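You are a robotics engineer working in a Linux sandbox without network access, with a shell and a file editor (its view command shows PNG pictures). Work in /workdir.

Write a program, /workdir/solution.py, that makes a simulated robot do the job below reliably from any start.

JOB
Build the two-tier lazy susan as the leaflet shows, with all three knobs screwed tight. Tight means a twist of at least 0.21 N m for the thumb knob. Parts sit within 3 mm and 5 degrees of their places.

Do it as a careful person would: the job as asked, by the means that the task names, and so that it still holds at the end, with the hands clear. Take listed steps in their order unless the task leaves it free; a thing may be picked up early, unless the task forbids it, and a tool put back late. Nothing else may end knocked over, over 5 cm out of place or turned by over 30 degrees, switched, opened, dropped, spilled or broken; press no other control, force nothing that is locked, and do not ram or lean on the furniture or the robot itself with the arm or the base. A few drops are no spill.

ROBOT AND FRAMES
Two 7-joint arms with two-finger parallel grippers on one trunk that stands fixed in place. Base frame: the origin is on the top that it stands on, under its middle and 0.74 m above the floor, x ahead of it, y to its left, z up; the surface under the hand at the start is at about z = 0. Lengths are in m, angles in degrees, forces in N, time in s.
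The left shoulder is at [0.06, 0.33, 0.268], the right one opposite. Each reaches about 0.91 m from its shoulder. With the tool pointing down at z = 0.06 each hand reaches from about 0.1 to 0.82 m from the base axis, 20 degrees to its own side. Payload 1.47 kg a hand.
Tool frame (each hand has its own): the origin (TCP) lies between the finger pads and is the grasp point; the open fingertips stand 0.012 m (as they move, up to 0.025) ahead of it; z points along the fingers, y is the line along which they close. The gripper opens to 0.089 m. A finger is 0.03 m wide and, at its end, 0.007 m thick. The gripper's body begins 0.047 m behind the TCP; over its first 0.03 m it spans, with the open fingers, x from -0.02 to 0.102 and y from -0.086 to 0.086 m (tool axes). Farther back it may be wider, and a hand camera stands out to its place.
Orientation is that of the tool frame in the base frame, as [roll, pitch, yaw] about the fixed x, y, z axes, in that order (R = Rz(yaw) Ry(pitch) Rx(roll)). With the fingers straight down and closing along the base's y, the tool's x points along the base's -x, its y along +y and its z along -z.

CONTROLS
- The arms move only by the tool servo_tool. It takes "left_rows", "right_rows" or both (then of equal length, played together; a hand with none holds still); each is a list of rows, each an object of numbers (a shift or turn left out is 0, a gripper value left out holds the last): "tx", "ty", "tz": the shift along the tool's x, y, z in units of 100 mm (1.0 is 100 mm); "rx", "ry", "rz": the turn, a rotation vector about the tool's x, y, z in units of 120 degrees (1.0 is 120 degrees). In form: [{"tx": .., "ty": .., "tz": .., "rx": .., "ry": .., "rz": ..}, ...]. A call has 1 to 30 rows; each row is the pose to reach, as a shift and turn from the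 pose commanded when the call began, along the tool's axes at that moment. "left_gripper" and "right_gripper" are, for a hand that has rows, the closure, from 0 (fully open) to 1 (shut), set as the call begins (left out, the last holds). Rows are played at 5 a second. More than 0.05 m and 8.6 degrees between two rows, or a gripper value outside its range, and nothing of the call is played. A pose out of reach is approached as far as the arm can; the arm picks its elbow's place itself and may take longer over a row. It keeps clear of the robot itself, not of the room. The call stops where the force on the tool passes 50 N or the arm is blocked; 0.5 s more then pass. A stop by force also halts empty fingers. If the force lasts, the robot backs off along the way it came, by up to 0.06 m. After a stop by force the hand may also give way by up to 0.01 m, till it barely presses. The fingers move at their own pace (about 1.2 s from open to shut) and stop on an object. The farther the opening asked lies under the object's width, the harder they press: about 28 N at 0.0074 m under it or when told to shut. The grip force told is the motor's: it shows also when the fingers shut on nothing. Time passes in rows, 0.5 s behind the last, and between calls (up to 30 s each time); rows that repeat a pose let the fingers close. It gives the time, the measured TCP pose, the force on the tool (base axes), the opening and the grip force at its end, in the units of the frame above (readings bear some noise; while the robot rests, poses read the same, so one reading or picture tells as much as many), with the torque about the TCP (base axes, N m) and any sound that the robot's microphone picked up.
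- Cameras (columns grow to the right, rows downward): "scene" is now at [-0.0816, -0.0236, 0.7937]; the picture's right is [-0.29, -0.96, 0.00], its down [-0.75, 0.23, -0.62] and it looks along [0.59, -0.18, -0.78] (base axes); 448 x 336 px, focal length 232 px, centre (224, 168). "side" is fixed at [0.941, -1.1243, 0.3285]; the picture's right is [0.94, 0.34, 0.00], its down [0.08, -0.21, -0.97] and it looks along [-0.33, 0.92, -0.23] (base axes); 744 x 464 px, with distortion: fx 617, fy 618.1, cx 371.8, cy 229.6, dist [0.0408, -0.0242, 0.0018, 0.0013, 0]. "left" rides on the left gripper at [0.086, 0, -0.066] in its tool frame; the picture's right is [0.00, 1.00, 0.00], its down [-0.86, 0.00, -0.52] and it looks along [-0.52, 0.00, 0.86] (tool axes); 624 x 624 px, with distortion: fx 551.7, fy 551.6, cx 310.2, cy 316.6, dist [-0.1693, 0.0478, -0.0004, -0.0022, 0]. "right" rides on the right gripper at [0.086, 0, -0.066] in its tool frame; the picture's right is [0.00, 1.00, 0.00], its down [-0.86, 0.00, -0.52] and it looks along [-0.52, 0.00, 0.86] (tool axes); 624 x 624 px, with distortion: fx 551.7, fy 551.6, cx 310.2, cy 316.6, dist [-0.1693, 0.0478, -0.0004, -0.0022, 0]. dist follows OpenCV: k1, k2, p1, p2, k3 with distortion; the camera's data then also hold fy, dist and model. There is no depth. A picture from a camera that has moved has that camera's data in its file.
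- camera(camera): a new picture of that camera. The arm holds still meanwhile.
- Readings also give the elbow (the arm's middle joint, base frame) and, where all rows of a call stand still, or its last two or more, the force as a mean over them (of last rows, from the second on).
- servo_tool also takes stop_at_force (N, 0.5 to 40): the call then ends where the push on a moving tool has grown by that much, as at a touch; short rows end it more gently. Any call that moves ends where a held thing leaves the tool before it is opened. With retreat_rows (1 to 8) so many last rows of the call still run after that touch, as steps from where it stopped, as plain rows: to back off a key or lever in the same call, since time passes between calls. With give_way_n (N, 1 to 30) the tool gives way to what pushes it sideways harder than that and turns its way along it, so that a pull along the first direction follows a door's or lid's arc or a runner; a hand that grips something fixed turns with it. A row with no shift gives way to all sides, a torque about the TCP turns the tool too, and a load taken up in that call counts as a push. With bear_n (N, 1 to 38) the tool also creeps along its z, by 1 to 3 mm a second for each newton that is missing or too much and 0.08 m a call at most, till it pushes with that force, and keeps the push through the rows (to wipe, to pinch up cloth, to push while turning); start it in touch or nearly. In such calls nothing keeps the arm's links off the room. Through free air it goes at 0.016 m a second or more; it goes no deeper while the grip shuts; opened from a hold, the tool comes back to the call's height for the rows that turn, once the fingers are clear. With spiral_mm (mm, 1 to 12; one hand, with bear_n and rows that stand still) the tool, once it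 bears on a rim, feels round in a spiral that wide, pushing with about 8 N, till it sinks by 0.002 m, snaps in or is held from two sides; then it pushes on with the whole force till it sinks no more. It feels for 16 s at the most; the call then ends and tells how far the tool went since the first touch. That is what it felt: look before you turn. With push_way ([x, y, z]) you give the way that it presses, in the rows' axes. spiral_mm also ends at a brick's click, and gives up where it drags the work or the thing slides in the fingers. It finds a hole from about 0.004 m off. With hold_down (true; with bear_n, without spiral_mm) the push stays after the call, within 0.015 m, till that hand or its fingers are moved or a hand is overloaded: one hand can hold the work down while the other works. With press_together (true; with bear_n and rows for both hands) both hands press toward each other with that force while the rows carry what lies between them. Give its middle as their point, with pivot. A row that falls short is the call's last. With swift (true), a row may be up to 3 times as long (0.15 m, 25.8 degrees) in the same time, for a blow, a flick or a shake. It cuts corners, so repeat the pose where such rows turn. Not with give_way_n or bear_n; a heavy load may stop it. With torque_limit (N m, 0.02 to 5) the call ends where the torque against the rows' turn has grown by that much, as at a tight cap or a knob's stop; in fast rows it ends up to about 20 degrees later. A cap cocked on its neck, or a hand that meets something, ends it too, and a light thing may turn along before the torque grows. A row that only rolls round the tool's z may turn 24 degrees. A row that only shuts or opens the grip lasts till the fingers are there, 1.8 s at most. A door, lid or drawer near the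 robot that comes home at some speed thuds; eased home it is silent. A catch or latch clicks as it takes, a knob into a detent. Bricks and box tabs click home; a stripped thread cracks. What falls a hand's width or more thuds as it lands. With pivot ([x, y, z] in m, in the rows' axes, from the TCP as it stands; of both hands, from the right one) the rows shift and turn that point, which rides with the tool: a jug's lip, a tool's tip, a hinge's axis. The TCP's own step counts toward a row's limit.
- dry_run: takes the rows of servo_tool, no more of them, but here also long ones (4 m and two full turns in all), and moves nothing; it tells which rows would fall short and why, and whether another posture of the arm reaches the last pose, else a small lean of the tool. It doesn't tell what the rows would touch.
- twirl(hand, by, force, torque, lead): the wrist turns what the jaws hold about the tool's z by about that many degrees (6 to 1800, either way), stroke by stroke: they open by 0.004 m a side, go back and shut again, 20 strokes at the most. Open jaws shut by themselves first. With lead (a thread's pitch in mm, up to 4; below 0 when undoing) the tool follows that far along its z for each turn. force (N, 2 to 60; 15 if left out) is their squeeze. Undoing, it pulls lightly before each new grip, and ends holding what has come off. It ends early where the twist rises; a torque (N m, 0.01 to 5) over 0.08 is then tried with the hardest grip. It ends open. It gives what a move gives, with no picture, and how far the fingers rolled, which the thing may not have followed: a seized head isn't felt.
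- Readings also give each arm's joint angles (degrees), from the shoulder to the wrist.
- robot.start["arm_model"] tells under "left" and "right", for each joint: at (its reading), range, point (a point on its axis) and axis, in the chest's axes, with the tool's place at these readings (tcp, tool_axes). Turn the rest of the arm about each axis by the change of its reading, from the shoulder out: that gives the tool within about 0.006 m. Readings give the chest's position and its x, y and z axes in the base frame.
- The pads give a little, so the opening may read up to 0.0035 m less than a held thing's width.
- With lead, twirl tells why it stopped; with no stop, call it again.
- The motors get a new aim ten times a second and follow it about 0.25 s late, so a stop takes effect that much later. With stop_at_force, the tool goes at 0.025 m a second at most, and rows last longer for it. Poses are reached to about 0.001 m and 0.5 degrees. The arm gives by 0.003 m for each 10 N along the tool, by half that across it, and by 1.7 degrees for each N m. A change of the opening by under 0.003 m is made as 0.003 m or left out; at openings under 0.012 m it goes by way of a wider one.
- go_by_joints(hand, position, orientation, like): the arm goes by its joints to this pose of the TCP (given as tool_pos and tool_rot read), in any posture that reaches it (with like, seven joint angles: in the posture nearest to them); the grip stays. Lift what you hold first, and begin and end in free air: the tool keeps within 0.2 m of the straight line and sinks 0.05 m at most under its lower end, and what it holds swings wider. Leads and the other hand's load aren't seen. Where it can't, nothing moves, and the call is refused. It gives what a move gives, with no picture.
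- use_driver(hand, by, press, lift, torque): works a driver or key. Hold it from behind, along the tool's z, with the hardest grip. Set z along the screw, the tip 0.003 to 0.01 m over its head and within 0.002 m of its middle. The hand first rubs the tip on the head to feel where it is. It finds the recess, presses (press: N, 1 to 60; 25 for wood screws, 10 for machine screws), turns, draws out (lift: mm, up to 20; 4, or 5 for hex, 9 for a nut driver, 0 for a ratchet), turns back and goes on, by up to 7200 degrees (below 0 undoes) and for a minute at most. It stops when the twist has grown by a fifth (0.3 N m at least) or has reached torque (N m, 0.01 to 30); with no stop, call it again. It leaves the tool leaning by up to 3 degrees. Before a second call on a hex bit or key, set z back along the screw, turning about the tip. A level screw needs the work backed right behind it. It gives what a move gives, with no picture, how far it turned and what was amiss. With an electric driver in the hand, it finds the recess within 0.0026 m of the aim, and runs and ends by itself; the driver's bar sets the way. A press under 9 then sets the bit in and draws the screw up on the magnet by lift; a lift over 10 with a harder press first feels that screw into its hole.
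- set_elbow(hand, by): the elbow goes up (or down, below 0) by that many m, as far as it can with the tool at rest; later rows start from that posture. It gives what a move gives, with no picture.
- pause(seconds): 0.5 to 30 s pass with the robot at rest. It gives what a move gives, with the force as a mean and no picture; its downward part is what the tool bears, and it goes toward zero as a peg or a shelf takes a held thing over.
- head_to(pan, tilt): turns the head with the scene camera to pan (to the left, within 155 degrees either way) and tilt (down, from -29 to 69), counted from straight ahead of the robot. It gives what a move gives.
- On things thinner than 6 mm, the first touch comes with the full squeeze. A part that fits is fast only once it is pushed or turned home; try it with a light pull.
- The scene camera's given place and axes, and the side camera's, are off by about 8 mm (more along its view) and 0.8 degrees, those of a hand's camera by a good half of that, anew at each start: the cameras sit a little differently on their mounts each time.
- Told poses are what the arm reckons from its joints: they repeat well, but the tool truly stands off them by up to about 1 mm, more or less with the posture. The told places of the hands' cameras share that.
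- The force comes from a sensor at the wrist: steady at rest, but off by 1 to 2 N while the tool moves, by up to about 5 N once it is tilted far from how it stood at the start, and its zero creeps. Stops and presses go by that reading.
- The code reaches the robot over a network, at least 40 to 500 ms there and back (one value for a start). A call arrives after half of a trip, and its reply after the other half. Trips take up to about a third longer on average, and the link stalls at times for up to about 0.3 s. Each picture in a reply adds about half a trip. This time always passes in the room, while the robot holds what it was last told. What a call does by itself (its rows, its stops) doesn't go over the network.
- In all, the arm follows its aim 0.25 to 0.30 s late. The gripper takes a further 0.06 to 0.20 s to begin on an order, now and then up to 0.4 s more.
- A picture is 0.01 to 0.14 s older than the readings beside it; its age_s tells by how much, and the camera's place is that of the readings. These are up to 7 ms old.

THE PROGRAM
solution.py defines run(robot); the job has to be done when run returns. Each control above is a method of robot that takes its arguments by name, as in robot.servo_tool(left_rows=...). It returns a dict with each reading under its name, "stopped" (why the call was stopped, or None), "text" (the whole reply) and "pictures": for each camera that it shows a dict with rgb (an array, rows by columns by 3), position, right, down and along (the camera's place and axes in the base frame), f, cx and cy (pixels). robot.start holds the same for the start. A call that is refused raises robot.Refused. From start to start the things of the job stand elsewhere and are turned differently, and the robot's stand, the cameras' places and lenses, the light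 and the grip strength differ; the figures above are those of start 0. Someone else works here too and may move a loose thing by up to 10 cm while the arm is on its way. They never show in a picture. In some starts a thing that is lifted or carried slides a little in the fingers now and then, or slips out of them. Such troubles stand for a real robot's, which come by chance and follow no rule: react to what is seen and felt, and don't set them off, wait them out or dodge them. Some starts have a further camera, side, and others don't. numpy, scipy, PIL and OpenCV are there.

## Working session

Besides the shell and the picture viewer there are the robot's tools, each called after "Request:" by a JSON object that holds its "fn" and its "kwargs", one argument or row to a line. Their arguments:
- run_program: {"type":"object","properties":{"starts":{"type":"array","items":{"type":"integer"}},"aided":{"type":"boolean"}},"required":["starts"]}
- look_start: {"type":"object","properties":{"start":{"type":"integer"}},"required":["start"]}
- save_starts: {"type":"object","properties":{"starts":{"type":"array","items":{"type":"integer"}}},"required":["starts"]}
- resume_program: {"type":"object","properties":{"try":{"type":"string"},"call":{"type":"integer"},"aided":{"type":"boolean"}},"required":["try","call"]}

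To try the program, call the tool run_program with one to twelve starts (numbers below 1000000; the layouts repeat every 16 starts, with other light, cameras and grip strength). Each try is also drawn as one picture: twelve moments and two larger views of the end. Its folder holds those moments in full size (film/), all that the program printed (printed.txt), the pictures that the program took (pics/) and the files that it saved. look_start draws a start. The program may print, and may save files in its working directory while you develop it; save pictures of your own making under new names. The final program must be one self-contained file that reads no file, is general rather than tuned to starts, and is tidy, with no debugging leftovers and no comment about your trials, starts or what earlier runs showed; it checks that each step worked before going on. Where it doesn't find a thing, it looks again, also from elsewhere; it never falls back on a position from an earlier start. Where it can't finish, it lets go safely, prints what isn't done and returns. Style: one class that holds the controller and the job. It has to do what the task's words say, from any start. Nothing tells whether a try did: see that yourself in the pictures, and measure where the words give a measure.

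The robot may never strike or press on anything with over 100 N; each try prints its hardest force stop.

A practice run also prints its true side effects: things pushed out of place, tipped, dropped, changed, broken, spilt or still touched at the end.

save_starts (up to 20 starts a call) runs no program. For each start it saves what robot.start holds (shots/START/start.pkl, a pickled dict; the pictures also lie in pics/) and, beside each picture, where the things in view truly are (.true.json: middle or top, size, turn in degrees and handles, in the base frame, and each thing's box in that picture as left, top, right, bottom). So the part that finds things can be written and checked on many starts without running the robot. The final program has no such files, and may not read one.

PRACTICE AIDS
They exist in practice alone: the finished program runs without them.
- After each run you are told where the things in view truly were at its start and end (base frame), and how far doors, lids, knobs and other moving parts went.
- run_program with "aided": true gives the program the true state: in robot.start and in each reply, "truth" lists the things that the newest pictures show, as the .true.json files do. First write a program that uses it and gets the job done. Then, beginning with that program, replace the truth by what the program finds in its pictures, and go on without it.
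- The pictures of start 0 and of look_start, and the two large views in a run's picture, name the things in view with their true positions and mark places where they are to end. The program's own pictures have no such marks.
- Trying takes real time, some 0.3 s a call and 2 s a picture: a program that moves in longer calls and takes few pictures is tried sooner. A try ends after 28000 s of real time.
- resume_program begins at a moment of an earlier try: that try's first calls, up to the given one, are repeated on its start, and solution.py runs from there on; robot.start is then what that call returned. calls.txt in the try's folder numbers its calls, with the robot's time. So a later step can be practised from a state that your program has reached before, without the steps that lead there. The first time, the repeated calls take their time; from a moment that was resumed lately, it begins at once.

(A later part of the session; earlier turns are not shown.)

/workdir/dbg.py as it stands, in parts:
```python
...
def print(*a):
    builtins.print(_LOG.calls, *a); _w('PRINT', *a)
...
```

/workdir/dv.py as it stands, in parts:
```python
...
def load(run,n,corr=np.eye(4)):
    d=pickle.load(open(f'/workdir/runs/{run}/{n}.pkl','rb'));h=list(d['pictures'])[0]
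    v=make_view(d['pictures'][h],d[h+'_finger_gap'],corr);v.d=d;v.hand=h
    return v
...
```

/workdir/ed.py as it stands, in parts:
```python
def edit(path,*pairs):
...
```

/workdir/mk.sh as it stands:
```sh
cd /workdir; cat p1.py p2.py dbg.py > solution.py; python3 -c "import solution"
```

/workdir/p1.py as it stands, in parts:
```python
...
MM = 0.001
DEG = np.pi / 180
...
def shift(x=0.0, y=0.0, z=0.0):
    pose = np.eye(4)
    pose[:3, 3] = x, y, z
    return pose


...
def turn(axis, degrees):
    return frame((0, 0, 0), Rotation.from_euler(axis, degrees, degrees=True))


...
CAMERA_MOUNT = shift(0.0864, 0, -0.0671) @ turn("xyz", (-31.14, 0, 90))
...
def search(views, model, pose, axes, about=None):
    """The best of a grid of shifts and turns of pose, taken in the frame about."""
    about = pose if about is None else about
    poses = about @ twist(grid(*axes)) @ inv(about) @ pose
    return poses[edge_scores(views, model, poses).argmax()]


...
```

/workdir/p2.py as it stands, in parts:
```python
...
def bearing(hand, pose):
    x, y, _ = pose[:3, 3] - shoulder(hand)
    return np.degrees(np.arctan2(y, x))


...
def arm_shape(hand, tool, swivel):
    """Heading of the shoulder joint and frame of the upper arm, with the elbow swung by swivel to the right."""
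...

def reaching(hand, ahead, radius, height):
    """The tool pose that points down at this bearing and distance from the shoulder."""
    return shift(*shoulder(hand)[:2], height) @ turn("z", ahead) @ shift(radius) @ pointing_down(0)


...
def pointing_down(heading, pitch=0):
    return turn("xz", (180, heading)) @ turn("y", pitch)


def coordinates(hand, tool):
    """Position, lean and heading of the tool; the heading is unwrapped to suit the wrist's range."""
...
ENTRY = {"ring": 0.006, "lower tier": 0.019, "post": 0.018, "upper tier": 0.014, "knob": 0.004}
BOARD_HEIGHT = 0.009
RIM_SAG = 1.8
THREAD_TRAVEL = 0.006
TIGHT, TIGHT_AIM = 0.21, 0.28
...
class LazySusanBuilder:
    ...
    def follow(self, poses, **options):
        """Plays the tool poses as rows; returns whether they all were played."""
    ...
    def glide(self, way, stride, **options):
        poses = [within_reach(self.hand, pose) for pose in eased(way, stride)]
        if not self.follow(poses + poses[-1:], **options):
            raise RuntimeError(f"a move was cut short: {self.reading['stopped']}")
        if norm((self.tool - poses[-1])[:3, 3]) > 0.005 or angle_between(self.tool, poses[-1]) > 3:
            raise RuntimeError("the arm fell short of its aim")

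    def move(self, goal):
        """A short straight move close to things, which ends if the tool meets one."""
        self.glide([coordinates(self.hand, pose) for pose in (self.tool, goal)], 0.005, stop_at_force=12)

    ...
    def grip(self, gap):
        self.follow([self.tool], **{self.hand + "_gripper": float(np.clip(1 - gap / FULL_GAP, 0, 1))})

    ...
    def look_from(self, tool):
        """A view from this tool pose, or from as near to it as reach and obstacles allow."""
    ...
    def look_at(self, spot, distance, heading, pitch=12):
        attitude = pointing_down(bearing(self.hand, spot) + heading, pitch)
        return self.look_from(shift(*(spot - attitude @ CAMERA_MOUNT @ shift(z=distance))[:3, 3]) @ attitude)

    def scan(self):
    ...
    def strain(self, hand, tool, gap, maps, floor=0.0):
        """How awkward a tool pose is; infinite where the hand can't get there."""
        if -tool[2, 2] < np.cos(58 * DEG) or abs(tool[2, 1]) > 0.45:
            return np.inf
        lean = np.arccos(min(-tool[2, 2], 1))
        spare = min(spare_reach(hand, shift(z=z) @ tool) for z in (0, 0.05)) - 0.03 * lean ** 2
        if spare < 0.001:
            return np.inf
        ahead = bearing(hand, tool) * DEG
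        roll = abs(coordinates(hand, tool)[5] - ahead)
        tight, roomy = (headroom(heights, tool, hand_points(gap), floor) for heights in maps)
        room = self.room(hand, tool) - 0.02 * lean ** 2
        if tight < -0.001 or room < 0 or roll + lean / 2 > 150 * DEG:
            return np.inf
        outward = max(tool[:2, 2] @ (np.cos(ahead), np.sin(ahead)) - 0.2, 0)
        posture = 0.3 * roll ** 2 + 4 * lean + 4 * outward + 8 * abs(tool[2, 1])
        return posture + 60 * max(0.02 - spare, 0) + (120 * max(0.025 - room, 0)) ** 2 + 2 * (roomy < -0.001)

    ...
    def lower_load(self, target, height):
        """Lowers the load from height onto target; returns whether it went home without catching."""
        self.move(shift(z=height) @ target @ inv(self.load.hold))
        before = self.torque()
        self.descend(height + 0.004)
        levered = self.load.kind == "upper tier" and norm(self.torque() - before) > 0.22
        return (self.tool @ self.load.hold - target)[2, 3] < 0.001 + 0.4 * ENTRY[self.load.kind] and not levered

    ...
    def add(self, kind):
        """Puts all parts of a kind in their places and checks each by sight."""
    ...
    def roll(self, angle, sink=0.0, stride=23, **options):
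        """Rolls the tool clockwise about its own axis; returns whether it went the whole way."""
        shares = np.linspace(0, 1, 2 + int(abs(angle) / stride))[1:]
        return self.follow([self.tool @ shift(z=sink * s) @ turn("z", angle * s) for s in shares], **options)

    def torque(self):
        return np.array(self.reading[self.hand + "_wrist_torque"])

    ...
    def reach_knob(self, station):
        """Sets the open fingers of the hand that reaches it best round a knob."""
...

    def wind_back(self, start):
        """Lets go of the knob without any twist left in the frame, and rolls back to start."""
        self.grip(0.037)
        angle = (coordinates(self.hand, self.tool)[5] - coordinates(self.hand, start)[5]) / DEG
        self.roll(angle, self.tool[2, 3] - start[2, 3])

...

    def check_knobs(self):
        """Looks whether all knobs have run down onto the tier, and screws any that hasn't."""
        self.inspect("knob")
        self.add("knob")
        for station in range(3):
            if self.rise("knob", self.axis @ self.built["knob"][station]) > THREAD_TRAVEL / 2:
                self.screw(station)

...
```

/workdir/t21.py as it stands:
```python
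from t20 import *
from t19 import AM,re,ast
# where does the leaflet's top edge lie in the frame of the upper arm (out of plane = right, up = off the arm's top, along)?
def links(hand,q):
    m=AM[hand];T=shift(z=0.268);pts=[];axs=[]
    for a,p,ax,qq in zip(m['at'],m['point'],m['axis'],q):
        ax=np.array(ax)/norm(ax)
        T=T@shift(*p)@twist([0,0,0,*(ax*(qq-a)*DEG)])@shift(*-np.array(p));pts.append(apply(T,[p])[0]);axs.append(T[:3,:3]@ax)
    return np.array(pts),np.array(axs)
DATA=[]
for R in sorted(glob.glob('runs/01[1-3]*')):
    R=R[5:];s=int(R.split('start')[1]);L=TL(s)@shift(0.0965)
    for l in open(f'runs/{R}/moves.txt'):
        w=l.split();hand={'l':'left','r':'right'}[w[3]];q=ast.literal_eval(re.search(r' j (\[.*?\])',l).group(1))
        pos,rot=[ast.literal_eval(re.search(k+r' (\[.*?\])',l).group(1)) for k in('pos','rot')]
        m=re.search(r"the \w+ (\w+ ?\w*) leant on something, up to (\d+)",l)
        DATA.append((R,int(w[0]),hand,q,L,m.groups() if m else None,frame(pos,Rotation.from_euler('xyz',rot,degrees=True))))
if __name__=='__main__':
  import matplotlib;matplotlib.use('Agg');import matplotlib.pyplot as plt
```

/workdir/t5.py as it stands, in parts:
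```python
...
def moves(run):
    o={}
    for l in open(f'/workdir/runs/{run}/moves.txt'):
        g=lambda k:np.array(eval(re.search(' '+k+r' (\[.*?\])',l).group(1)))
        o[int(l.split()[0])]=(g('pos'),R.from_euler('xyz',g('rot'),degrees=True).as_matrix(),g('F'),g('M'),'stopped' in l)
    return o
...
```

```bash
cd /workdir && cat > t25.py <<'E'
# twist readings of each final tightening
import re,sys,glob,ast,numpy as np
for f in sorted(glob.glob('/workdir/runs/%s/moves.txt'%sys.argv[1])):
    L=list(open(f));out=[];cur=[]
    for i,l in enumerate(L):
        M=ast.literal_eval(re.search(r' M (\[.*?\])',l).group(1))[2];gap=float(re.search(r'gap (\S+)',l)[1]);gf=float(re.search(r'gf (\S+)',l)[1])
        if ' n1  pos' in l and .024<gap<.032:
            if not cur: rest=ast.literal_eval(re.search(r' M (\[.*?\])',L[i-2]).group(1))[2];g=gf
            cur.append(M-rest)
        elif cur:
            if len(cur)>4:
                k=int(np.argmax(cur));print(f.split('/')[-2][9:],l.split()[3],'gf%.0f rest%.2f/%.2f'%(g,rest,M),len(cur),*['%d'%round(c*100) for c in cur[max(0,k-9):k+7]])
            cur=[]
E
python t25.py '016*'
```

```text
1 l gf28 rest0.02/0.01 7 12 17 21 25 29 7 4
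1 l gf28 rest0.01/0.01 9 10 13 18 24 26 28 31 11 0
1 l gf27 rest0.02/0.03 10 8 11 10 15 16 20 26 28 34 -1
11 r gf23 rest-0.01/0.00 12 14 17 22 23 24 26 25 31 12 7 6 1
11 r gf23 rest-0.01/-0.01 7 22 25 23 28 12 5 1
11 r gf23 rest0.00/-0.01 24 2 2 1 2 2 2 1 3 2 4 1 1 2 2 1 2
12 r gf23 rest0.01/0.02 8 19 21 27 28 33 12 6 -2
12 r gf24 rest0.03/0.03 8 19 24 24 25 29 11 5 -1
12 r gf24 rest0.03/0.03 10 13 11 15 25 27 26 32 9 4 -4
13 l gf28 rest0.01/0.01 9 13 18 19 24 26 29 13 9 1
13 l gf28 rest0.01/0.02 9 10 13 17 20 23 27 31 4 -2
13 l gf27 rest0.01/0.00 9 6 7 10 12 17 21 28 29 -10
14 r gf28 rest0.02/0.01 5 20 25 30 9 1
14 r gf27 rest0.01/0.02 6 14 17 21 25 29 -2
14 r gf28 rest0.02/0.02 8 11 14 16 21 23 28 31 -7
15 r gf28 rest0.01/0.01 5 16 22 27 30 3
15 r gf28 rest0.02/0.01 11 11 16 20 23 22 21 28 32 10 6 -1
15 r gf28 rest0.01/0.02 15 12 8 11 17 18 22 24 26 27 31 8 5 1
4 r gf28 rest0.00/0.01 6 15 17 23 30 7 -1
4 r gf28 rest0.01/0.00 9 8 10 13 19 24 27 31 5 -3
4 r gf28 rest0.01/0.00 9 9 13 14 19 25 27 31 11 -4
5 r gf24 rest-0.03/-0.03 7 17 21 23 26 30 12 3
5 l gf24 rest0.00/0.00 10 12 15 22 21 26 26 32 11 6 1
5 l gf25 rest0.00/0.00 11 6 9 7 12 18 19 25 23 28 5 -3
6 l gf28 rest0.02/0.02 12 16 23 22 26 25 28 30 12 8 8 5 3
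6 l gf28 rest0.03/0.03 6 13 15 20 24 28 -1
6 l gf28 rest0.02/0.02 9 8 9 13 17 21 27 22 30 4
7 r gf28 rest-0.02/-0.02 8 15 19 20 23 27 30 10 3
7 r gf28 rest-0.01/-0.01 23 15 14 12 17 18 20 21 25 27 34 12 10 9 9 2
7 r gf28 rest-0.01/-0.01 11 6 6 10 10 10 14 16 23 26 29 -7
9 l gf28 rest0.01/0.00 8 12 15 21 23 27 30 7 2
9 l gf27 rest0.00/0.01 10 8 7 8 13 17 21 25 27 31 -3
9 l gf28 rest0.01/0.01 7 12 15 22 25 29 4 -1
```

```bash
cd /workdir && cat ed.py | head -20 && cat > e_.py <<'E'
from ed import edit
edit('p2.py',
'''def reaching(hand, ahead, radius, height):''',
'''def recline(hand, tool):
    """How many degrees the upper arm leans back, which takes the elbow where no camera has looked."""
    _, upper = arm_shape(hand, tool, 0)
    return -np.arcsin(upper[0, 0]) / DEG


def reaching(hand, ahead, radius, height):''',
'''        attitude = pointing_down(bearing(self.hand, spot) + heading, pitch)
        return self.look_from(shift(*(spot - attitude @ CAMERA_MOUNT @ shift(z=distance))[:3, 3]) @ attitude)
''',
'''        """A view of a spot; close to the shoulder the hand leans outward, so that the arm needn't fold up."""
        for lean in range(0, 30, 4):
            attitude = turn("yz", (lean, bearing(self.hand, spot))) @ pointing_down(heading, pitch)
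            tool = shift(*(spot - attitude @ CAMERA_MOUNT @ shift(z=distance))[:3, 3]) @ attitude
            if recline(self.hand, tool) < 30:
                break
        return self.look_from(tool)
''',
'''        if spare < 0.001:
            return np.inf
''',
'''        if spare < 0.001 or recline(hand, shift(z=0.06) @ tool) > 36:
            return np.inf
''',
'''            raise RuntimeError(f"a move was cut short: {self.reading['stopped']}")
''',
'''            reason = self.reading["stopped"]
            if "blocked" in reason:
                reached = np.argmin([norm(pose - self.tool) for pose in poses])
                self.follow(poses[reached::-1][:4])
            raise RuntimeError(f"a move was cut short: {reason}")
''',
'''BOARD_HEIGHT = 0.009
''',
'''CAUGHT = {"ring": 0.004, "lower tier": 0.008, "post": 0.008, "upper tier": 0.006, "knob": 0.0015}
BOARD_HEIGHT = 0.009
''',
'''< 0.001 + 0.4 * ENTRY[self.load.kind] and not levered''', '''< CAUGHT[self.load.kind] and not levered''',
('''    def wind_back(self, start):''','''    def check_knobs(self):'''),
'''    def grip_knob(self):
        self.grip(0)
        if abs(self.gap - 0.028) > 0.004:
            raise RuntimeError("the fingers didn't close on the knob")

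    def wind_back(self, start, rest):
        """Lets go of the knob without any twist left in the frame, and rolls back to start."""
        for _ in range(10):
            if self.torque()[2] - rest < 0.045:
                break
            self.roll(-np.clip(12 * (self.torque()[2] - rest), 1, 2.5))
        self.grip(0.037)
        angle = (coordinates(self.hand, self.tool)[5] - coordinates(self.hand, start)[5]) / DEG
        self.roll(angle, self.tool[2, 3] - start[2, 3])

    def tighten(self, rest):
        """Turns the gripped knob in small steps till it is tight or the fingers slip; returns the twist reached."""
        twists, levels = [0.0], [0.0]
        while levels[-1] < TIGHT_AIM and len(twists) < 35:
            self.roll(5)
            twists.append(self.torque()[2] - rest)
            levels.append(max(levels[-1], np.mean(twists[-2:])))
            if len(levels) > 5 and levels[-1] - levels[-5] < 0.005 and levels[-1] > TIGHT:
                break
        return levels[-1]

    def screw(self, station):
        """Runs a knob down its stud stroke by stroke, and tightens it once it is snug."""
        self.add("knob")
        self.reach_knob(station)
        start, idle = self.tool, []
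        stroke = coordinates(self.hand, start)[5] / DEG - bearing(self.hand, start) + 150
        snug = False
        for _ in range(int(4500 / stroke)):
            idle.append(self.torque()[2])
            self.grip_knob()
            tight = snug and self.tighten(np.mean(idle)) > TIGHT
            snug = not snug and not self.roll(stroke, stroke / 360 * MM, 18, torque_limit=0.08)
            self.wind_back(start, np.mean(idle))
            if tight:
                return self.move(shift(z=0.04) @ self.tool)
        raise RuntimeError("the knob didn't come tight")

''')
E
python e_.py && sed -n '/def grip_knob/,/def refuge/p' p2.py | tail -25; grep -n "TIGHT" p2.py
```

```text
def edit(path,*pairs):
    s=open(path).read()
    for a,b in zip(pairs[::2],pairs[1::2]):
        if isinstance(a,tuple):
            assert s.count(a[0])==1,('start',a[0],s.count(a[0]))
            i=s.index(a[0]);j=s.index(a[1],i+1) if a[1] else len(s);s=s[:i]+b+s[j:]
        else:
            assert s.count(a)==1,(a,s.count(a));s=s.replace(a,b)
    open(path,'w').write(s)
        self.reach_knob(station)
        start, idle = self.tool, []
        stroke = coordinates(self.hand, start)[5] / DEG - bearing(self.hand, start) + 150
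        snug = False
        for _ in range(int(4500 / stroke)):
            idle.append(self.torque()[2])
            self.grip_knob()
            tight = snug and self.tighten(np.mean(idle)) > TIGHT
            snug = not snug and not self.roll(stroke, stroke / 360 * MM, 18, torque_limit=0.08)
            self.wind_back(start, np.mean(idle))
            if tight:
                return self.move(shift(z=0.04) @ self.tool)
        raise RuntimeError("the knob didn't come tight")

    def check_knobs(self):
        """Looks whether all knobs have run down onto the tier, and screws any that hasn't."""
        self.inspect("knob")
        self.add("knob")
        for station in range(3):
            if self.rise("knob", self.axis @ self.built["knob"][station]) > THREAD_TRAVEL / 2:
                self.screw(station)

    # ------------------------------------------------------------ the job

    def refuge(self):
201:TIGHT, TIGHT_AIM = 0.21, 0.28
928:        while levels[-1] < TIGHT_AIM and len(twists) < 35:
932:            if len(levels) > 5 and levels[-1] - levels[-5] < 0.005 and levels[-1] > TIGHT:
946:            tight = snug and self.tighten(np.mean(idle)) > TIGHT
```

```bash
cd /workdir && cat > e_.py <<'E'
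from ed import edit
edit('p2.py',
('''    def tighten(self, rest):''','''    def screw(self, station):'''),
'''    def tighten(self, rest):
        """Turns the gripped knob in small steps; returns whether it is tight. Weak fingers slip short of the aim."""
        twists, levels = [0.0], [0.0] * 5
        for _ in range(26):
            self.roll(5)
            twists.append(self.torque()[2] - rest)
            levels.append(max(levels[-1], np.mean(twists[-2:])))
            slipping = levels[-1] - levels[-6] < 0.005
            if levels[-1] > (TIGHT if slipping else TIGHT_AIM):
                return True
        return False

''',
'''self.tighten(np.mean(idle)) > TIGHT''','''self.tighten(np.mean(idle))''',
'TIGHT, TIGHT_AIM = 0.21, 0.28','TIGHT, TIGHT_AIM = 0.225, 0.28')
E
python e_.py && sh mk.sh; cat t22.py | head -40
```

```text
from t21 import *
for R,n,hand,q,L,m,tool in DATA if __name__=='__main__' else []:
    if m and (R,n) in (('012_start1',429),('013_start1',315),('013_start13',389),('013_start13',551),('013_start7',329)) or (R,n) in (('013_start0',295),('013_start13',323),('013_start1',187),('013_start1',311),('013_start7',64),('013_start1',12)): print(R,n,q[:3],m,'%.0f'%(arm_room(hand,tool,0,L)*1e3))
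def things(s):
    o={}
    for f in glob.glob(f'shots/{s}/pics/*.true.json')+glob.glob(f'shots/{s+16}/pics/*.true.json'):
        for t in json.load(open(f))['things']:
            for k in MODELS:
                if t['name']==NAMES.get(k,k):
                    P=shift(*t['centre'][:2],t['foot_top_z'][0])@turn('z',t['yaw']+90*k.endswith('tier'))
                    if t['tilt']>170:P=P@shift(z=.03)@turn('y',180)
                    if all(apart(P,Q)>.01 for Q in o.setdefault(k,[])):o[k].append(P)
    return o
def world(s):
    o=things(s);B=LazySusanBuilder.__new__(LazySusanBuilder)
    B.axis=o.pop('base')[0];B.built={k:[] for k in SEATS};B.built['base']=SEATS['base'];B.loose={k:o.get(k,[]) for k in GRASPS};B.hand='left';B.leaflet=TL(s)@shift(.0965);B.surveys=0;B.load=None
    B.clutter=leaflet_points(B.leaflet);B.swivels={h:best_swivel(h,B.leaflet) for h in SIDES};B.table=Delaunay([p[:2,3] for ps in [[B.axis],*B.loose.values()] for p in ps]);return B
if __name__=='__main__':
  for s in range(16):
    if s==6: continue
    B=world(s);out=[];t=time.process_time()
    for kind in GRASPS:
        for pose in list(B.loose[kind]):
            maps=B.maps(but=pose)
            for angle in (0,40,-40,80,-80):
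                p=B.plan(kind,pose,B.free_seats(kind,angle),maps)
                if p: break
            if p:
                B.axis=B.axis@turn('z',angle);B.hand=p.hand
                r=[B.room(p.hand,x@p.grasp)*1e3 for x in (p.pose,p.target)]
                if min(r)<25 or p.cost>1.2 or angle: out.append('%s %s c%.1f r%.0f/%.0f t%.0f a%d'%(kind[:5],p.hand[0],p.cost,*r,180-tilt_of(p.pose@p.grasp),angle))
                B.built[kind]=B.built[kind]+[min(SEATS[kind],key=lambda q:apart(B.axis@q,p.target))]
            else: out.append(kind+' NONE t%.0f'%tilt_of(pose))
            B.loose[kind]=[q for q in B.loose[kind] if q is not pose]
    print(s,list(B.swivels.values()),sum(map(len,B.built.values())),'; '.join(out))
```

```bash
cd /workdir && timeout 550 python t22.py 2>&1 | tail -15 | cut -c1-250
```

```text
0 [0, 0] 10 knob l c2.4 r168/96 t15 a0; knob r c1.6 r17/48 t0 a0
1 [0, 0] 10 post l c0.6 r19/58 t0 a0; post r c3.8 r170/62 t20 a0; knob l c3.2 r19/58 t15 a0; knob l c3.7 r17/58 t15 a0
2 [0, 0] 10 knob r c2.6 r25/52 t0 a0
3 [0, 0] 10 
4 [0, 0] 10 knob l c1.5 r72/69 t0 a0
5 [0, 0] 10 post r c1.4 r63/37 t10 a0; knob l c2.4 r142/143 t15 a0
7 [0, 0] 9 upper r c0.1 r25/85 t0 a0; knob l c0.9 r20/74 t0 a0; knob NONE t180
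8 [0, 0] 10 knob l c0.6 r19/76 t0 a0
9 [0, 0] 10 
10 [0, 0] 10 upper r c0.1 r24/84 t0 a0; knob r c5.5 r19/64 t15 a0
11 [0, 0] 10 knob r c2.9 r32/58 t15 a0
12 [20, 0] 10 ring l c0.2 r22/25 t0 a0; knob l c0.0 r24/35 t0 a0; knob l c0.0 r24/33 t0 a0
13 [0, 0] 9 knob NONE t180
14 [0, 0] 10 
15 [0, 0] 10 
```

Request:
{"fn": "run_program", "kwargs": {
  "starts": [8,24,16,18,19,26,23,29,28,17,20,27],
  "aided": true
}}

```text
start 8: the program ran to its end; ended at 1447 s after 673 calls; force stops 0; side effects: none; picture: runs/017_start8/film.png
truly, at the start (base frame, m): lazy susan base middle [0.434, 0.021, 0.021], turned 60.0 degrees; ball ring middle [0.56, 0.225, 0.014], turned 90.0 degrees; lower tier middle [0.338, -0.34, 0.021], turned -45.0 degrees; square post middle [0.576, -0.171, 0.066], turned 88.0 degrees; square post middle [0.579, -0.236, 0.066], turned 88.0 degrees; square post middle [0.577, -0.301, 0.066], turned 88.0 degrees; upper tier middle [0.432, 0.353, 0.017], turned 55.0 degrees; thumb knob middle [0.605, 0.317, 0.024], turned -149.0 degrees; thumb knob middle [0.613, 0.449, 0.024], turned -25.0 degrees; thumb knob middle [0.391, 0.188, 0.024], turned -10.0 degrees; lazy susan leaflet middle [0.205, 0.02, 0.133], turned 90.0 degrees; lower tier board middle [0.467, -0.277, 0.011], turned 88.0 degrees; upper tier board middle [0.475, 0.31, 0.005], turned 90.0 degrees
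truly, at the end (base frame, m): lazy susan base middle [0.434, 0.021, 0.021], turned 60.0 degrees; ball ring middle [0.434, 0.022, 0.017], turned 36.0 degrees; lower tier middle [0.433, 0.021, 0.034], turned 29.0 degrees; square post middle [0.499, 0.02, 0.083], turned 87.0 degrees; square post middle [0.401, 0.078, 0.083], turned 117.0 degrees; square post middle [0.4, -0.036, 0.083], turned 147.0 degrees; upper tier middle [0.434, 0.02, 0.134], turned 29.0 degrees; thumb knob middle [0.401, 0.078, 0.145], turned -2.0 degrees; thumb knob middle [0.5, 0.02, 0.145], turned -90.0 degrees; thumb knob middle [0.4, -0.036, 0.145], turned -54.0 degrees; upper tier board middle [0.475, 0.31, 0.005], turned 90.0 degrees; lower tier board middle [0.467, -0.277, 0.011], turned 88.0 degrees; small yellow t-shirt middle [0.252, 0.611, 0.032], its own corners (two of the hem, then the upper outer ends) [[0.331, 0.615, 0.001], [0.259, 0.607, 0.001], [0.203, 0.709, 0.001], [0.307, 0.534, 0.001]], the middle of its top edge [0.168, 0.634, 0.005], 21% lying open
79 Setback: a move was cut short: stopped in row 10 (left hand): the held thing left the tool; the commanded pose is now the measured one
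287 Setback: a move was cut short: stopped in row 26 (left hand): the held thing left the tool; the commanded pose is now the measured one
414 Setback: the knob slid in the fingers
673 The lazy susan is built.

start 24: the program ran to its end; ended at 1224 s after 554 calls; force stops 0; side effects: none; picture: runs/017_start24/film.png
truly, at the start (base frame, m): lazy susan base middle [0.434, 0.021, 0.021], turned 60.0 degrees; ball ring middle [0.56, 0.225, 0.014], turned 90.0 degrees; lower tier middle [0.338, -0.34, 0.021], turned -45.0 degrees; square post middle [0.576, -0.171, 0.066], turned 88.0 degrees; square post middle [0.579, -0.236, 0.066], turned 88.0 degrees; square post middle [0.577, -0.301, 0.066], turned 88.0 degrees; upper tier middle [0.432, 0.353, 0.017], turned 55.0 degrees; thumb knob middle [0.605, 0.317, 0.024], turned -149.0 degrees; thumb knob middle [0.613, 0.449, 0.024], turned -25.0 degrees; thumb knob middle [0.391, 0.188, 0.024], turned -10.0 degrees; upper tier board middle [0.475, 0.31, 0.005], turned 90.0 degrees; lazy susan leaflet middle [0.205, 0.02, 0.133], turned 90.0 degrees
truly, at the end (base frame, m): lazy susan base middle [0.434, 0.021, 0.021], turned 60.0 degrees; ball ring middle [0.434, 0.021, 0.017], turned 60.0 degrees; lower tier middle [0.434, 0.021, 0.034], turned -17.0 degrees; square post middle [0.369, 0.005, 0.083], turned 101.0 degrees; square post middle [0.452, 0.084, 0.083], turned 161.0 degrees; square post middle [0.479, -0.027, 0.083], turned 131.0 degrees; upper tier middle [0.433, 0.02, 0.134], turned -16.0 degrees; thumb knob middle [0.369, 0.005, 0.145], turned 147.0 degrees; thumb knob middle [0.479, -0.028, 0.145], turned -105.0 degrees; thumb knob middle [0.452, 0.084, 0.145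], turned -63.0 degrees; upper tier board middle [0.475, 0.31, 0.005], turned 90.0 degrees; lower tier board middle [0.467, -0.277, 0.011], turned 88.0 degrees; small yellow t-shirt middle [0.252, 0.611, 0.032], its own corners (two of the hem, then the upper outer ends) [[0.331, 0.615, 0.001], [0.259, 0.607, 0.001], [0.203, 0.709, 0.001], [0.307, 0.534, 0.001]], the middle of its top edge [0.168, 0.634, 0.005], 21% lying open
134 Setback: the post slipped out of the fingers
554 The lazy susan is built.

start 16: the program ran to its end; ended at 1182 s after 544 calls; force stops 0; side effects: none; picture: runs/017_start16/film.png
truly, at the start (base frame, m): lazy susan base middle [0.538, -0.164, 0.021], turned 109.0 degrees; ball ring middle [0.66, 0.025, 0.014], turned 90.0 degrees; lower tier middle [0.464, -0.532, 0.021], turned -66.0 degrees; square post middle [0.683, -0.347, 0.066], turned 91.0 degrees; square post middle [0.688, -0.412, 0.066], turned 91.0 degrees; square post middle [0.689, -0.477, 0.066], turned 91.0 degrees; upper tier middle [0.484, 0.203, 0.017], turned -91.0 degrees; thumb knob middle [0.66, 0.177, 0.024], turned 6.0 degrees; thumb knob middle [0.717, 0.217, 0.024], turned -18.0 degrees; thumb knob middle [0.488, 0.007, 0.024], turned 93.0 degrees; small yellow t-shirt middle [0.352, 0.411, 0.032], its own corners (two of the hem, then the upper outer ends) [[0.431, 0.415, 0.001], [0.359, 0.407, 0.001], [0.303, 0.509, 0.001], [0.407, 0.334, 0.001]], the middle of its top edge [0.268, 0.434, 0.005], 21% lying open; lazy susan leaflet middle [0.256, -0.152, 0.133], turned 83.0 degrees; lower tier board middle [0.579, -0.458, 0.011], turned 91.0 degrees
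truly, at the end (base frame, m): lazy susan base middle [0.538, -0.164, 0.021], turned 109.0 degrees; ball ring middle [0.539, -0.164, 0.017], turned 60.0 degrees; lower tier middle [0.538, -0.164, 0.034], turned -25.0 degrees; square post middle [0.575, -0.218, 0.083], turned 122.0 degrees; square post middle [0.472, -0.169, 0.083], turned 92.0 degrees; square post middle [0.566, -0.104, 0.084], turned 152.0 degrees; upper tier middle [0.537, -0.165, 0.134], turned -146.0 degrees; thumb knob middle [0.471, -0.17, 0.145], turned -41.0 degrees; thumb knob middle [0.566, -0.105, 0.146], turned -68.0 degrees; thumb knob middle [0.575, -0.219, 0.145], turned 17.0 degrees; lower tier board middle [0.579, -0.458, 0.011], turned 91.0 degrees; small yellow t-shirt middle [0.352, 0.411, 0.032], its own corners (two of the hem, then the upper outer ends) [[0.431, 0.415, 0.001], [0.359, 0.407, 0.001], [0.303, 0.509, 0.001], [0.407, 0.334, 0.001]], the middle of its top edge [0.268, 0.434, 0.005], 21% lying open
544 The lazy susan is built.

start 18: the program ran to its end; ended at 1648 s after 815 calls; force stops 0; side effects: none; picture: runs/017_start18/film.png
truly, at the start (base frame, m): lazy susan base middle [0.53, -0.067, 0.021], turned -8.0 degrees; ball ring middle [0.67, 0.141, 0.014], turned 96.0 degrees; lower tier middle [0.547, -0.409, 0.021], turned 175.0 degrees; square post middle [0.715, -0.236, 0.066], turned 89.0 degrees; square post middle [0.719, -0.301, 0.066], turned 89.0 degrees; square post middle [0.717, -0.366, 0.066], turned 89.0 degrees; upper tier middle [0.529, 0.255, 0.017], turned 61.0 degrees; thumb knob middle [0.687, 0.263, 0.024], turned -84.0 degrees; thumb knob middle [0.694, 0.361, 0.024], turned 12.0 degrees; thumb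 knob middle [0.558, 0.077, 0.024], turned 164.0 degrees; upper tier board middle [0.577, 0.217, 0.005], turned 96.0 degrees; lazy susan leaflet middle [0.29, -0.193, 0.133], turned 82.0 degrees; small yellow t-shirt middle [0.352, 0.511, 0.032], its own corners (two of the hem, then the upper outer ends) [[0.431, 0.515, 0.001], [0.359, 0.507, 0.001], [0.303, 0.609, 0.001], [0.407, 0.434, 0.001]], the middle of its top edge [0.268, 0.534, 0.005], 21% lying open
truly, at the end (base frame, m): lazy susan base middle [0.53, -0.067, 0.021], turned -8.0 degrees; ball ring middle [0.529, -0.067, 0.017], turned 66.0 degrees; lower tier middle [0.53, -0.067, 0.034], turned -94.0 degrees; square post middle [0.596, -0.072, 0.083], turned 86.0 degrees; square post middle [0.493, -0.122, 0.083], turned 146.0 degrees; square post middle [0.501, -0.008, 0.083], turned 116.0 degrees; upper tier middle [0.531, -0.067, 0.139], turned 27.0 degrees; thumb knob middle [0.564, -0.01, 0.139], turned -178.0 degrees; thumb knob middle [0.501, -0.008, 0.151], turned -20.0 degrees; thumb knob middle [0.596, -0.072, 0.151], turned 130.0 degrees; small yellow t-shirt middle [0.352, 0.511, 0.032], its own corners (two of the hem, then the upper outer ends) [[0.431, 0.515, 0.001], [0.359, 0.507, 0.001], [0.303, 0.609, 0.001], [0.407, 0.434, 0.001]], the middle of its top edge [0.268, 0.534, 0.005], 21% lying open; lower tier board middle [0.607, -0.343, 0.011], turned 89.0 degrees; upper tier board middle [0.577, 0.217, 0.005], turned 96.0 degrees
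108 Setback: a move was cut short: stopped in row 12 (right hand): the held thing left the tool; the commanded pose is now the measured one
209 Setback: a move was cut short: stopped in row 9 (right hand): the held thing left the tool; the commanded pose is now the measured one
242 Setback: no loose post was seen
401 Setback: the upper tier didn't go into its place
582 Setback: a knob has left its place
615 Setback: no hand can take hold of the knob
648 Setback: no hand can take hold of the knob
679 Setback: no hand can take hold of the knob
714 Setback: no hand can take hold of the knob
745 Setback: no hand can take hold of the knob
778 Setback: no hand can take hold of the knob
811 Setback: no hand can take hold of the knob
815 Not done: fit each knob; tighten knob 1; tighten knob 2; tighten knob 3; check the knobs

start 19: the program ran to its end; ended at 171 s after 98 calls; force stops 0; side effects: none; picture: runs/017_start19/film.png
truly, at the start (base frame, m): lazy susan base middle [0.478, -0.058, 0.021], turned -89.0 degrees; ball ring middle [0.61, 0.175, 0.014], turned 90.0 degrees; lower tier middle [0.501, -0.387, 0.021], turned 156.0 degrees; square post middle [0.664, -0.216, 0.066], turned 86.0 degrees; square post middle [0.664, -0.281, 0.066], turned 86.0 degrees; square post middle [0.66, -0.346, 0.066], turned 86.0 degrees; upper tier middle [0.482, 0.303, 0.017], turned 55.0 degrees; thumb knob middle [0.64, 0.295, 0.024], turned -90.0 degrees; thumb knob middle [0.662, 0.393, 0.024], turned 149.0 degrees; thumb knob middle [0.627, 0.009, 0.015], turned 112.0 degrees; lazy susan leaflet middle [0.22, -0.074, 0.133], turned 93.0 degrees; upper tier board middle [0.525, 0.26, 0.005], turned 90.0 degrees; lower tier board middle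 [0.551, -0.319, 0.011], turned 86.0 degrees
truly, at the end (base frame, m): lazy susan base middle [0.478, -0.058, 0.021], turned -89.0 degrees; ball ring middle [0.61, 0.175, 0.014], turned 90.0 degrees; lower tier middle [0.501, -0.387, 0.021], turned 156.0 degrees; square post middle [0.664, -0.216, 0.066], turned 86.0 degrees; square post middle [0.664, -0.281, 0.066], turned 86.0 degrees; square post middle [0.66, -0.346, 0.066], turned 86.0 degrees; upper tier middle [0.482, 0.303, 0.017], turned 55.0 degrees; thumb knob middle [0.64, 0.295, 0.024], turned -90.0 degrees; thumb knob middle [0.662, 0.393, 0.024], turned 149.0 degrees; thumb knob middle [0.627, 0.009, 0.015], turned 112.0 degrees; lower tier board middle [0.551, -0.319, 0.011], turned 86.0 degrees; small yellow t-shirt middle [0.302, 0.561, 0.032], its own corners (two of the hem, then the upper outer ends) [[0.381, 0.565, 0.001], [0.309, 0.557, 0.001], [0.253, 0.659, 0.001], [0.357, 0.484, 0.001]], the middle of its top edge [0.218, 0.584, 0.005], 21% lying open; upper tier board middle [0.525, 0.26, 0.005], turned 90.0 degrees
15 Setback: the arm fell short of its aim
28 Setback: the arm fell short of its aim
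54 Setback: the arm fell short of its aim
60 Setback: the arm fell short of its aim
66 Setback: the arm fell short of its aim
78 Setback: the arm fell short of its aim
86 Setback: the arm fell short of its aim
94 Setback: the arm fell short of its aim
98 Not done: find the parts; clear the space round the base; fit each ring; fit each lower tier; fit each post; fit each upper tier; fit each knob; tighten knob 1; tighten knob 2; tighten knob 3; check the knobs

start 26: the program ran to its end; ended at 2075 s after 843 calls; force stops 0; side effects: none; picture: runs/017_start26/film.png
truly, at the start (base frame, m): lazy susan base middle [0.497, -0.088, 0.021], turned 178.0 degrees; ball ring middle [0.61, 0.075, 0.014], turned 90.0 degrees; lower tier middle [0.42, -0.476, 0.021], turned 75.0 degrees; square post middle [0.649, -0.323, 0.066], turned 86.0 degrees; square post middle [0.65, -0.388, 0.066], turned 86.0 degrees; square post middle [0.646, -0.453, 0.066], turned 86.0 degrees; upper tier middle [0.415, 0.207, 0.017], turned -2.0 degrees; thumb knob middle [0.64, 0.195, 0.024], turned -90.0 degrees; thumb knob middle [0.635, 0.26, 0.024], turned -90.0 degrees; thumb knob middle [0.613, -0.077, 0.015], turned -38.0 degrees; upper tier board middle [0.525, 0.16, 0.005], turned 90.0 degrees; lazy susan leaflet middle [0.254, -0.132, 0.133], turned 91.0 degrees; lower tier board middle [0.537, -0.426, 0.011], turned 86.0 degrees
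truly, at the end (base frame, m): lazy susan base middle [0.497, -0.088, 0.021], turned 178.0 degrees; ball ring middle [0.497, -0.087, 0.017], turned 135.0 degrees; lower tier middle [0.497, -0.088, 0.034], turned 134.0 degrees; square post middle [0.481, -0.024, 0.083], turned 101.0 degrees; square post middle [0.449, -0.134, 0.083], turned 131.0 degrees; square post middle [0.56, -0.107, 0.083], turned 71.0 degrees; upper tier middle [0.497, -0.089, 0.134], turned 14.0 degrees; thumb knob middle [0.481, -0.024, 0.145], turned 67.0 degrees; thumb knob middle [0.561, -0.107, 0.145], turned -155.0 degrees; thumb knob middle [0.449, -0.134, 0.145], turned 19.0 degrees; lower tier board middle [0.537, -0.426, 0.011], turned 86.0 degrees; small yellow t-shirt middle [0.302, 0.461, 0.032], its own corners (two of the hem, then the upper outer ends) [[0.381, 0.465, 0.001], [0.309, 0.457, 0.001], [0.253, 0.559, 0.001], [0.357, 0.384, 0.001]], the middle of its top edge [0.218, 0.484, 0.005], 21% lying open
truly, parts that move: small pizza box inner wall turns from 90 (shut) to 0 (open) degrees: 0 at the start, 0 to 0 on the way, 0 at the end
221 Setback: a move was cut short: stopped in row 9 (right hand): the held thing left the tool; the commanded pose is now the measured one
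267 Setback: the upper tier slid in the fingers
360 Setback: the upper tier didn't go into its place
448 Setback: the upper tier slid in the fingers
843 The lazy susan is built.

start 23: the program ran to its end; ended at 1374 s after 586 calls; force stops 0; side effects: none; picture: runs/017_start23/film.png
truly, at the start (base frame, m): lazy susan base middle [0.415, -0.045, 0.021], turned 101.0 degrees; ball ring middle [0.566, 0.172, 0.014], turned 89.0 degrees; lower tier middle [0.382, -0.356, 0.021], turned -93.0 degrees; square post middle [0.584, -0.203, 0.066], turned 91.0 degrees; square post middle [0.59, -0.268, 0.066], turned 91.0 degrees; square post middle [0.591, -0.333, 0.066], turned 91.0 degrees; upper tier middle [0.441, 0.303, 0.017], turned 54.0 degrees; thumb knob middle [0.599, 0.292, 0.024], turned -91.0 degrees; thumb knob middle [0.667, 0.363, 0.015], turned -107.0 degrees; thumb knob middle [0.537, 0.071, 0.015], turned -145.0 degrees; upper tier board middle [0.483, 0.259, 0.005], turned 89.0 degrees; lower tier board middle [0.481, -0.315, 0.011], turned 91.0 degrees; lazy susan leaflet middle [0.182, -0.003, 0.133], turned 96.0 degrees
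truly, at the end (base frame, m): lazy susan base middle [0.415, -0.045, 0.021], turned 101.0 degrees; ball ring middle [0.415, -0.045, 0.017], turned 60.0 degrees; lower tier middle [0.415, -0.046, 0.034], turned -21.0 degrees; square post middle [0.439, 0.016, 0.084], turned 156.0 degrees; square post middle [0.349, -0.056, 0.083], turned 96.0 degrees; square post middle [0.456, -0.097, 0.083], turned 126.0 degrees; upper tier middle [0.414, -0.047, 0.134], turned -21.0 degrees; thumb knob middle [0.456, -0.098, 0.145], turned -162.0 degrees; thumb knob middle [0.349, -0.057, 0.145], turned -75.0 degrees; thumb knob middle [0.439, 0.015, 0.146], turned -171.0 degrees; lower tier board middle [0.481, -0.315, 0.011], turned 91.0 degrees; upper tier board middle [0.483, 0.259, 0.005], turned 89.0 degrees; small yellow t-shirt middle [0.252, 0.561, 0.032], its own corners (two of the hem, then the upper outer ends) [[0.331, 0.565, 0.001], [0.259, 0.557, 0.001], [0.203, 0.659, 0.001], [0.307, 0.484, 0.001]], the middle of its top edge [0.168, 0.584, 0.005], 21% lying open
586 The lazy susan is built.

start 29: the program ran to its end; ended at 1274 s after 533 calls; force stops 0; side effects: none; picture: runs/017_start29/film.png
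truly, at the start (base frame, m): lazy susan base middle [0.493, -0.019, 0.021], turned -60.0 degrees; ball ring middle [0.61, 0.175, 0.014], turned 90.0 degrees; lower tier middle [0.419, -0.388, 0.021], turned -62.0 degrees; square post middle [0.63, -0.21, 0.066], turned 90.0 degrees; square post middle [0.635, -0.275, 0.066], turned 90.0 degrees; square post middle [0.635, -0.34, 0.066], turned 90.0 degrees; upper tier middle [0.482, 0.303, 0.017], turned 55.0 degrees; thumb knob middle [0.662, 0.292, 0.024], turned -128.0 degrees; thumb knob middle [0.717, 0.391, 0.015], turned -167.0 degrees; thumb knob middle [0.495, 0.148, 0.024], turned -90.0 degrees; lazy susan leaflet middle [0.223, -0.002, 0.133], turned 87.0 degrees; upper tier board middle [0.525, 0.26, 0.005], turned 90.0 degrees
truly, at the end (base frame, m): lazy susan base middle [0.493, -0.019, 0.021], turned -60.0 degrees; ball ring middle [0.493, -0.02, 0.017], turned 60.0 degrees; lower tier middle [0.493, -0.02, 0.034], turned -61.0 degrees; square post middle [0.492, -0.086, 0.083], turned 89.0 degrees; square post middle [0.436, 0.014, 0.083], turned 148.0 degrees; square post middle [0.551, 0.013, 0.083], turned 119.0 degrees; upper tier middle [0.514, 0.211, 0.034], turned 31.0 degrees; thumb knob middle [0.662, 0.292, 0.024], turned -128.0 degrees; thumb knob middle [0.717, 0.391, 0.015], turned -167.0 degrees; thumb knob middle [0.506, 0.138, 0.025], turned -84.0 degrees; lower tier board middle [0.525, -0.321, 0.011], turned 90.0 degrees; small yellow t-shirt middle [0.302, 0.561, 0.032], its own corners (two of the hem, then the upper outer ends) [[0.381, 0.565, 0.001], [0.309, 0.557, 0.001], [0.253, 0.659, 0.001], [0.357, 0.484, 0.001]], the middle of its top edge [0.218, 0.584, 0.005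], 21% lying open; upper tier board middle [0.525, 0.26, 0.005], turned 90.0 degrees
250 Setback: the upper tier didn't go into its place
300 Setback: the upper tier slid in the fingers
351 Setback: a move was cut short: stopped in row 10 (right hand): the held thing left the tool; the commanded pose is now the measured one
382 Setback: no loose upper tier was seen
415 Setback: no loose upper tier was seen
463 Setback: the upper tier slid in the fingers
498 Setback: no loose upper tier was seen
529 Setback: no loose upper tier was seen
533 Not done: fit each upper tier; fit each knob; tighten knob 1; tighten knob 2; tighten knob 3; check the knobs

start 28: the program ran to its end; ended at 1220 s after 545 calls; force stops 0; side effects: none; picture: runs/017_start28/film.png
truly, at the start (base frame, m): lazy susan base middle [0.469, 0.034, 0.021], turned 105.0 degrees; ball ring middle [0.606, 0.219, 0.014], turned 78.0 degrees; lower tier middle [0.437, -0.306, 0.021], turned -175.0 degrees; square post middle [0.589, -0.145, 0.066], turned 87.0 degrees; square post middle [0.591, -0.21, 0.066], turned 87.0 degrees; square post middle [0.588, -0.275, 0.066], turned 87.0 degrees; upper tier middle [0.418, 0.403, 0.017], turned -88.0 degrees; thumb knob middle [0.59, 0.345, 0.024], turned -90.0 degrees; thumb knob middle [0.559, 0.411, 0.024], turned -126.0 degrees; thumb knob middle [0.418, 0.176, 0.024], turned 125.0 degrees; lower tier board middle [0.479, -0.25, 0.011], turned 87.0 degrees; upper tier board middle [0.475, 0.31, 0.005], turned 90.0 degrees; lazy susan leaflet middle [0.188, 0.046, 0.133], turned 97.0 degrees
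truly, at the end (base frame, m): lazy susan base middle [0.469, 0.034, 0.021], turned 105.0 degrees; ball ring middle [0.469, 0.033, 0.017], turned 48.0 degrees; lower tier middle [0.469, 0.034, 0.034], turned -99.0 degrees; square post middle [0.534, 0.023, 0.083], turned 169.0 degrees; square post middle [0.446, 0.096, 0.083], turned 108.0 degrees; square post middle [0.427, -0.017, 0.083], turned 138.0 degrees; upper tier middle [0.47, 0.033, 0.134], turned -100.0 degrees; thumb knob middle [0.427, -0.017, 0.145], turned -149.0 degrees; thumb knob middle [0.446, 0.096, 0.145], turned 171.0 degrees; thumb knob middle [0.534, 0.023, 0.145], turned 37.0 degrees; upper tier board middle [0.475, 0.31, 0.005], turned 90.0 degrees; lower tier board middle [0.479, -0.25, 0.011], turned 87.0 degrees; small yellow t-shirt middle [0.252, 0.611, 0.032], its own corners (two of the hem, then the upper outer ends) [[0.331, 0.615, 0.001], [0.259, 0.607, 0.001], [0.203, 0.709, 0.001], [0.307, 0.534, 0.001]], the middle of its top edge [0.168, 0.634, 0.005], 21% lying open
545 The lazy susan is built.

start 17: the program ran to its end; ended at 1477 s after 674 calls; force stops 1, the hardest at 50 N; side effects: none; picture: runs/017_start17/film.png
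truly, at the start (base frame, m): lazy susan base middle [0.521, 0.246, 0.021], turned -25.0 degrees; ball ring middle [0.66, 0.425, 0.014], turned 90.0 degrees; lower tier middle [0.546, 0.012, 0.021], turned 169.0 degrees; square post middle [0.677, 0.031, 0.066], turned 89.0 degrees; square post middle [0.681, -0.034, 0.066], turned 89.0 degrees; square post middle [0.68, -0.099, 0.066], turned 89.0 degrees; upper tier middle [0.473, 0.552, 0.017], turned -91.0 degrees; thumb knob middle [0.703, 0.527, 0.024], turned -18.0 degrees; thumb knob middle [0.612, 0.65, 0.024], turned -14.0 degrees; thumb knob middle [0.689, 0.328, 0.015], turned -23.0 degrees; lazy susan leaflet middle [0.264, 0.109, 0.133], turned 100.0 degrees; upper tier board middle [0.575, 0.51, 0.005], turned 90.0 degrees; lower tier board middle [0.571, -0.078, 0.011], turned 89.0 degrees; small yellow t-shirt middle [0.352, 0.811, 0.032], its own corners (two of the hem, then the upper outer ends) [[0.431, 0.815, 0.001], [0.359, 0.807, 0.001], [0.303, 0.909, 0.001], [0.407, 0.734, 0.001]], the middle of its top edge [0.268, 0.834, 0.005], 21% lying open
truly, at the end (base frame, m): lazy susan base middle [0.521, 0.246, 0.021], turned -25.0 degrees; ball ring middle [0.521, 0.246, 0.017], turned 76.0 degrees; lower tier middle [0.521, 0.245, 0.034], turned 145.0 degrees; square post middle [0.587, 0.24, 0.083], turned 84.0 degrees; square post middle [0.493, 0.305, 0.084], turned 113.0 degrees; square post middle [0.483, 0.191, 0.083], turned 143.0 degrees; upper tier middle [0.522, 0.245, 0.134], turned -95.0 degrees; thumb knob middle [0.587, 0.24, 0.145], turned -130.0 degrees; thumb knob middle [0.493, 0.305, 0.146], turned -68.0 degrees; thumb knob middle [0.483, 0.19, 0.145], turned -62.0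 degrees; upper tier board middle [0.575, 0.51, 0.005], turned 90.0 degrees
74 Setback: the fingers didn't close on the ring
118 Setback: the fingers didn't close on the ring
162 Setback: the fingers didn't close on the ring
674 The lazy susan is built.

start 20: the program ran to its end; ended at 1111 s after 505 calls; force stops 0; side effects: none; picture: runs/017_start20/film.png
truly, at the start (base frame, m): lazy susan base middle [0.552, -0.053, 0.021], turned -68.0 degrees; ball ring middle [0.624, 0.19, 0.014], turned 94.0 degrees; lower tier middle [0.517, -0.391, 0.021], turned -169.0 degrees; square post middle [0.624, -0.22, 0.066], turned 97.0 degrees; square post middle [0.636, -0.284, 0.066], turned 97.0 degrees; square post middle [0.643, -0.349, 0.066], turned 97.0 degrees; upper tier middle [0.487, 0.309, 0.017], turned 59.0 degrees; thumb knob middle [0.645, 0.312, 0.024], turned -86.0 degrees; thumb knob middle [0.636, 0.376, 0.024], turned -86.0 degrees; thumb knob middle [0.621, 0.083, 0.015], turned 171.0 degrees; upper tier board middle [0.533, 0.269, 0.005], turned 94.0 degrees; lazy susan leaflet middle [0.225, -0.054, 0.133], turned 94.0 degrees
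truly, at the end (base frame, m): lazy susan base middle [0.552, -0.053, 0.021], turned -68.0 degrees; ball ring middle [0.553, -0.052, 0.017], turned 63.0 degrees; lower tier middle [0.552, -0.053, 0.034], turned -98.0 degrees; square post middle [0.528, 0.008, 0.083], turned 112.0 degrees; square post middle [0.511, -0.105, 0.083], turned 139.0 degrees; square post middle [0.618, -0.063, 0.083], turned 79.0 degrees; upper tier middle [0.553, -0.054, 0.134], turned 21.0 degrees; thumb knob middle [0.512, -0.105, 0.145], turned -146.0 degrees; thumb knob middle [0.528, 0.008, 0.145], turned -159.0 degrees; thumb knob middle [0.618, -0.063, 0.145], turned 70.0 degrees; lower tier board middle [0.532, -0.341, 0.011], turned 97.0 degrees; small yellow t-shirt middle [0.302, 0.561, 0.032], its own corners (two of the hem, then the upper outer ends) [[0.381, 0.565, 0.001], [0.309, 0.557, 0.001], [0.253, 0.659, 0.001], [0.357, 0.484, 0.001]], the middle of its top edge [0.218, 0.584, 0.005], 21% lying open; upper tier board middle [0.533, 0.269, 0.005], turned 94.0 degrees
truly, parts that move: small pizza box inner wall turns from 90 (shut) to 0 (open) degrees: 0 at the start, 0 to 0 on the way, 0 at the end
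505 The lazy susan is built.

start 27: the program ran to its end; ended at 1227 s after 621 calls; force stops 0; side effects: none; picture: runs/017_start27/film.png
truly, at the start (base frame, m): lazy susan base middle [0.565, -0.089, 0.021], turned 94.0 degrees; ball ring middle [0.653, 0.073, 0.014], turned 89.0 degrees; lower tier middle [0.59, -0.439, 0.021], turned 3.0 degrees; square post middle [0.712, -0.288, 0.066], turned 91.0 degrees; square post middle [0.718, -0.353, 0.066], turned 91.0 degrees; square post middle [0.719, -0.418, 0.066], turned 91.0 degrees; upper tier middle [0.472, 0.238, 0.017], turned -103.0 degrees; thumb knob middle [0.685, 0.193, 0.024], turned -91.0 degrees; thumb knob middle [0.633, 0.285, 0.024], turned -74.0 degrees; thumb knob middle [0.538, 0.047, 0.024], turned -91.0 degrees; upper tier board middle [0.569, 0.159, 0.005], turned 89.0 degrees; lazy susan leaflet middle [0.261, -0.198, 0.133], turned 101.0 degrees
truly, at the end (base frame, m): lazy susan base middle [0.565, -0.089, 0.021], turned 94.0 degrees; ball ring middle [0.566, -0.089, 0.017], turned 74.0 degrees; lower tier middle [0.565, -0.089, 0.034], turned 59.0 degrees; square post middle [0.564, -0.155, 0.083], turned 86.0 degrees; square post middle [0.623, -0.056, 0.083], turned 117.0 degrees; square post middle [0.508, -0.055, 0.083], turned 147.0 degrees; upper tier middle [0.566, -0.089, 0.134], turned 179.0 degrees; thumb knob middle [0.508, -0.055, 0.145], turned -139.0 degrees; thumb knob middle [0.623, -0.056, 0.145], turned -121.0 degrees; thumb knob middle [0.564, -0.155, 0.145], turned -171.0 degrees; lower tier board middle [0.608, -0.4, 0.011], turned 91.0 degrees; small yellow t-shirt middle [0.352, 0.461, 0.032], its own corners (two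 of the hem, then the upper outer ends) [[0.431, 0.465, 0.001], [0.359, 0.457, 0.001], [0.303, 0.559, 0.001], [0.407, 0.384, 0.001]], the middle of its top edge [0.268, 0.484, 0.005], 21% lying open
234 Setback: the knob isn't where it was
322 Setback: no loose knob was seen
621 The lazy susan is built.
```

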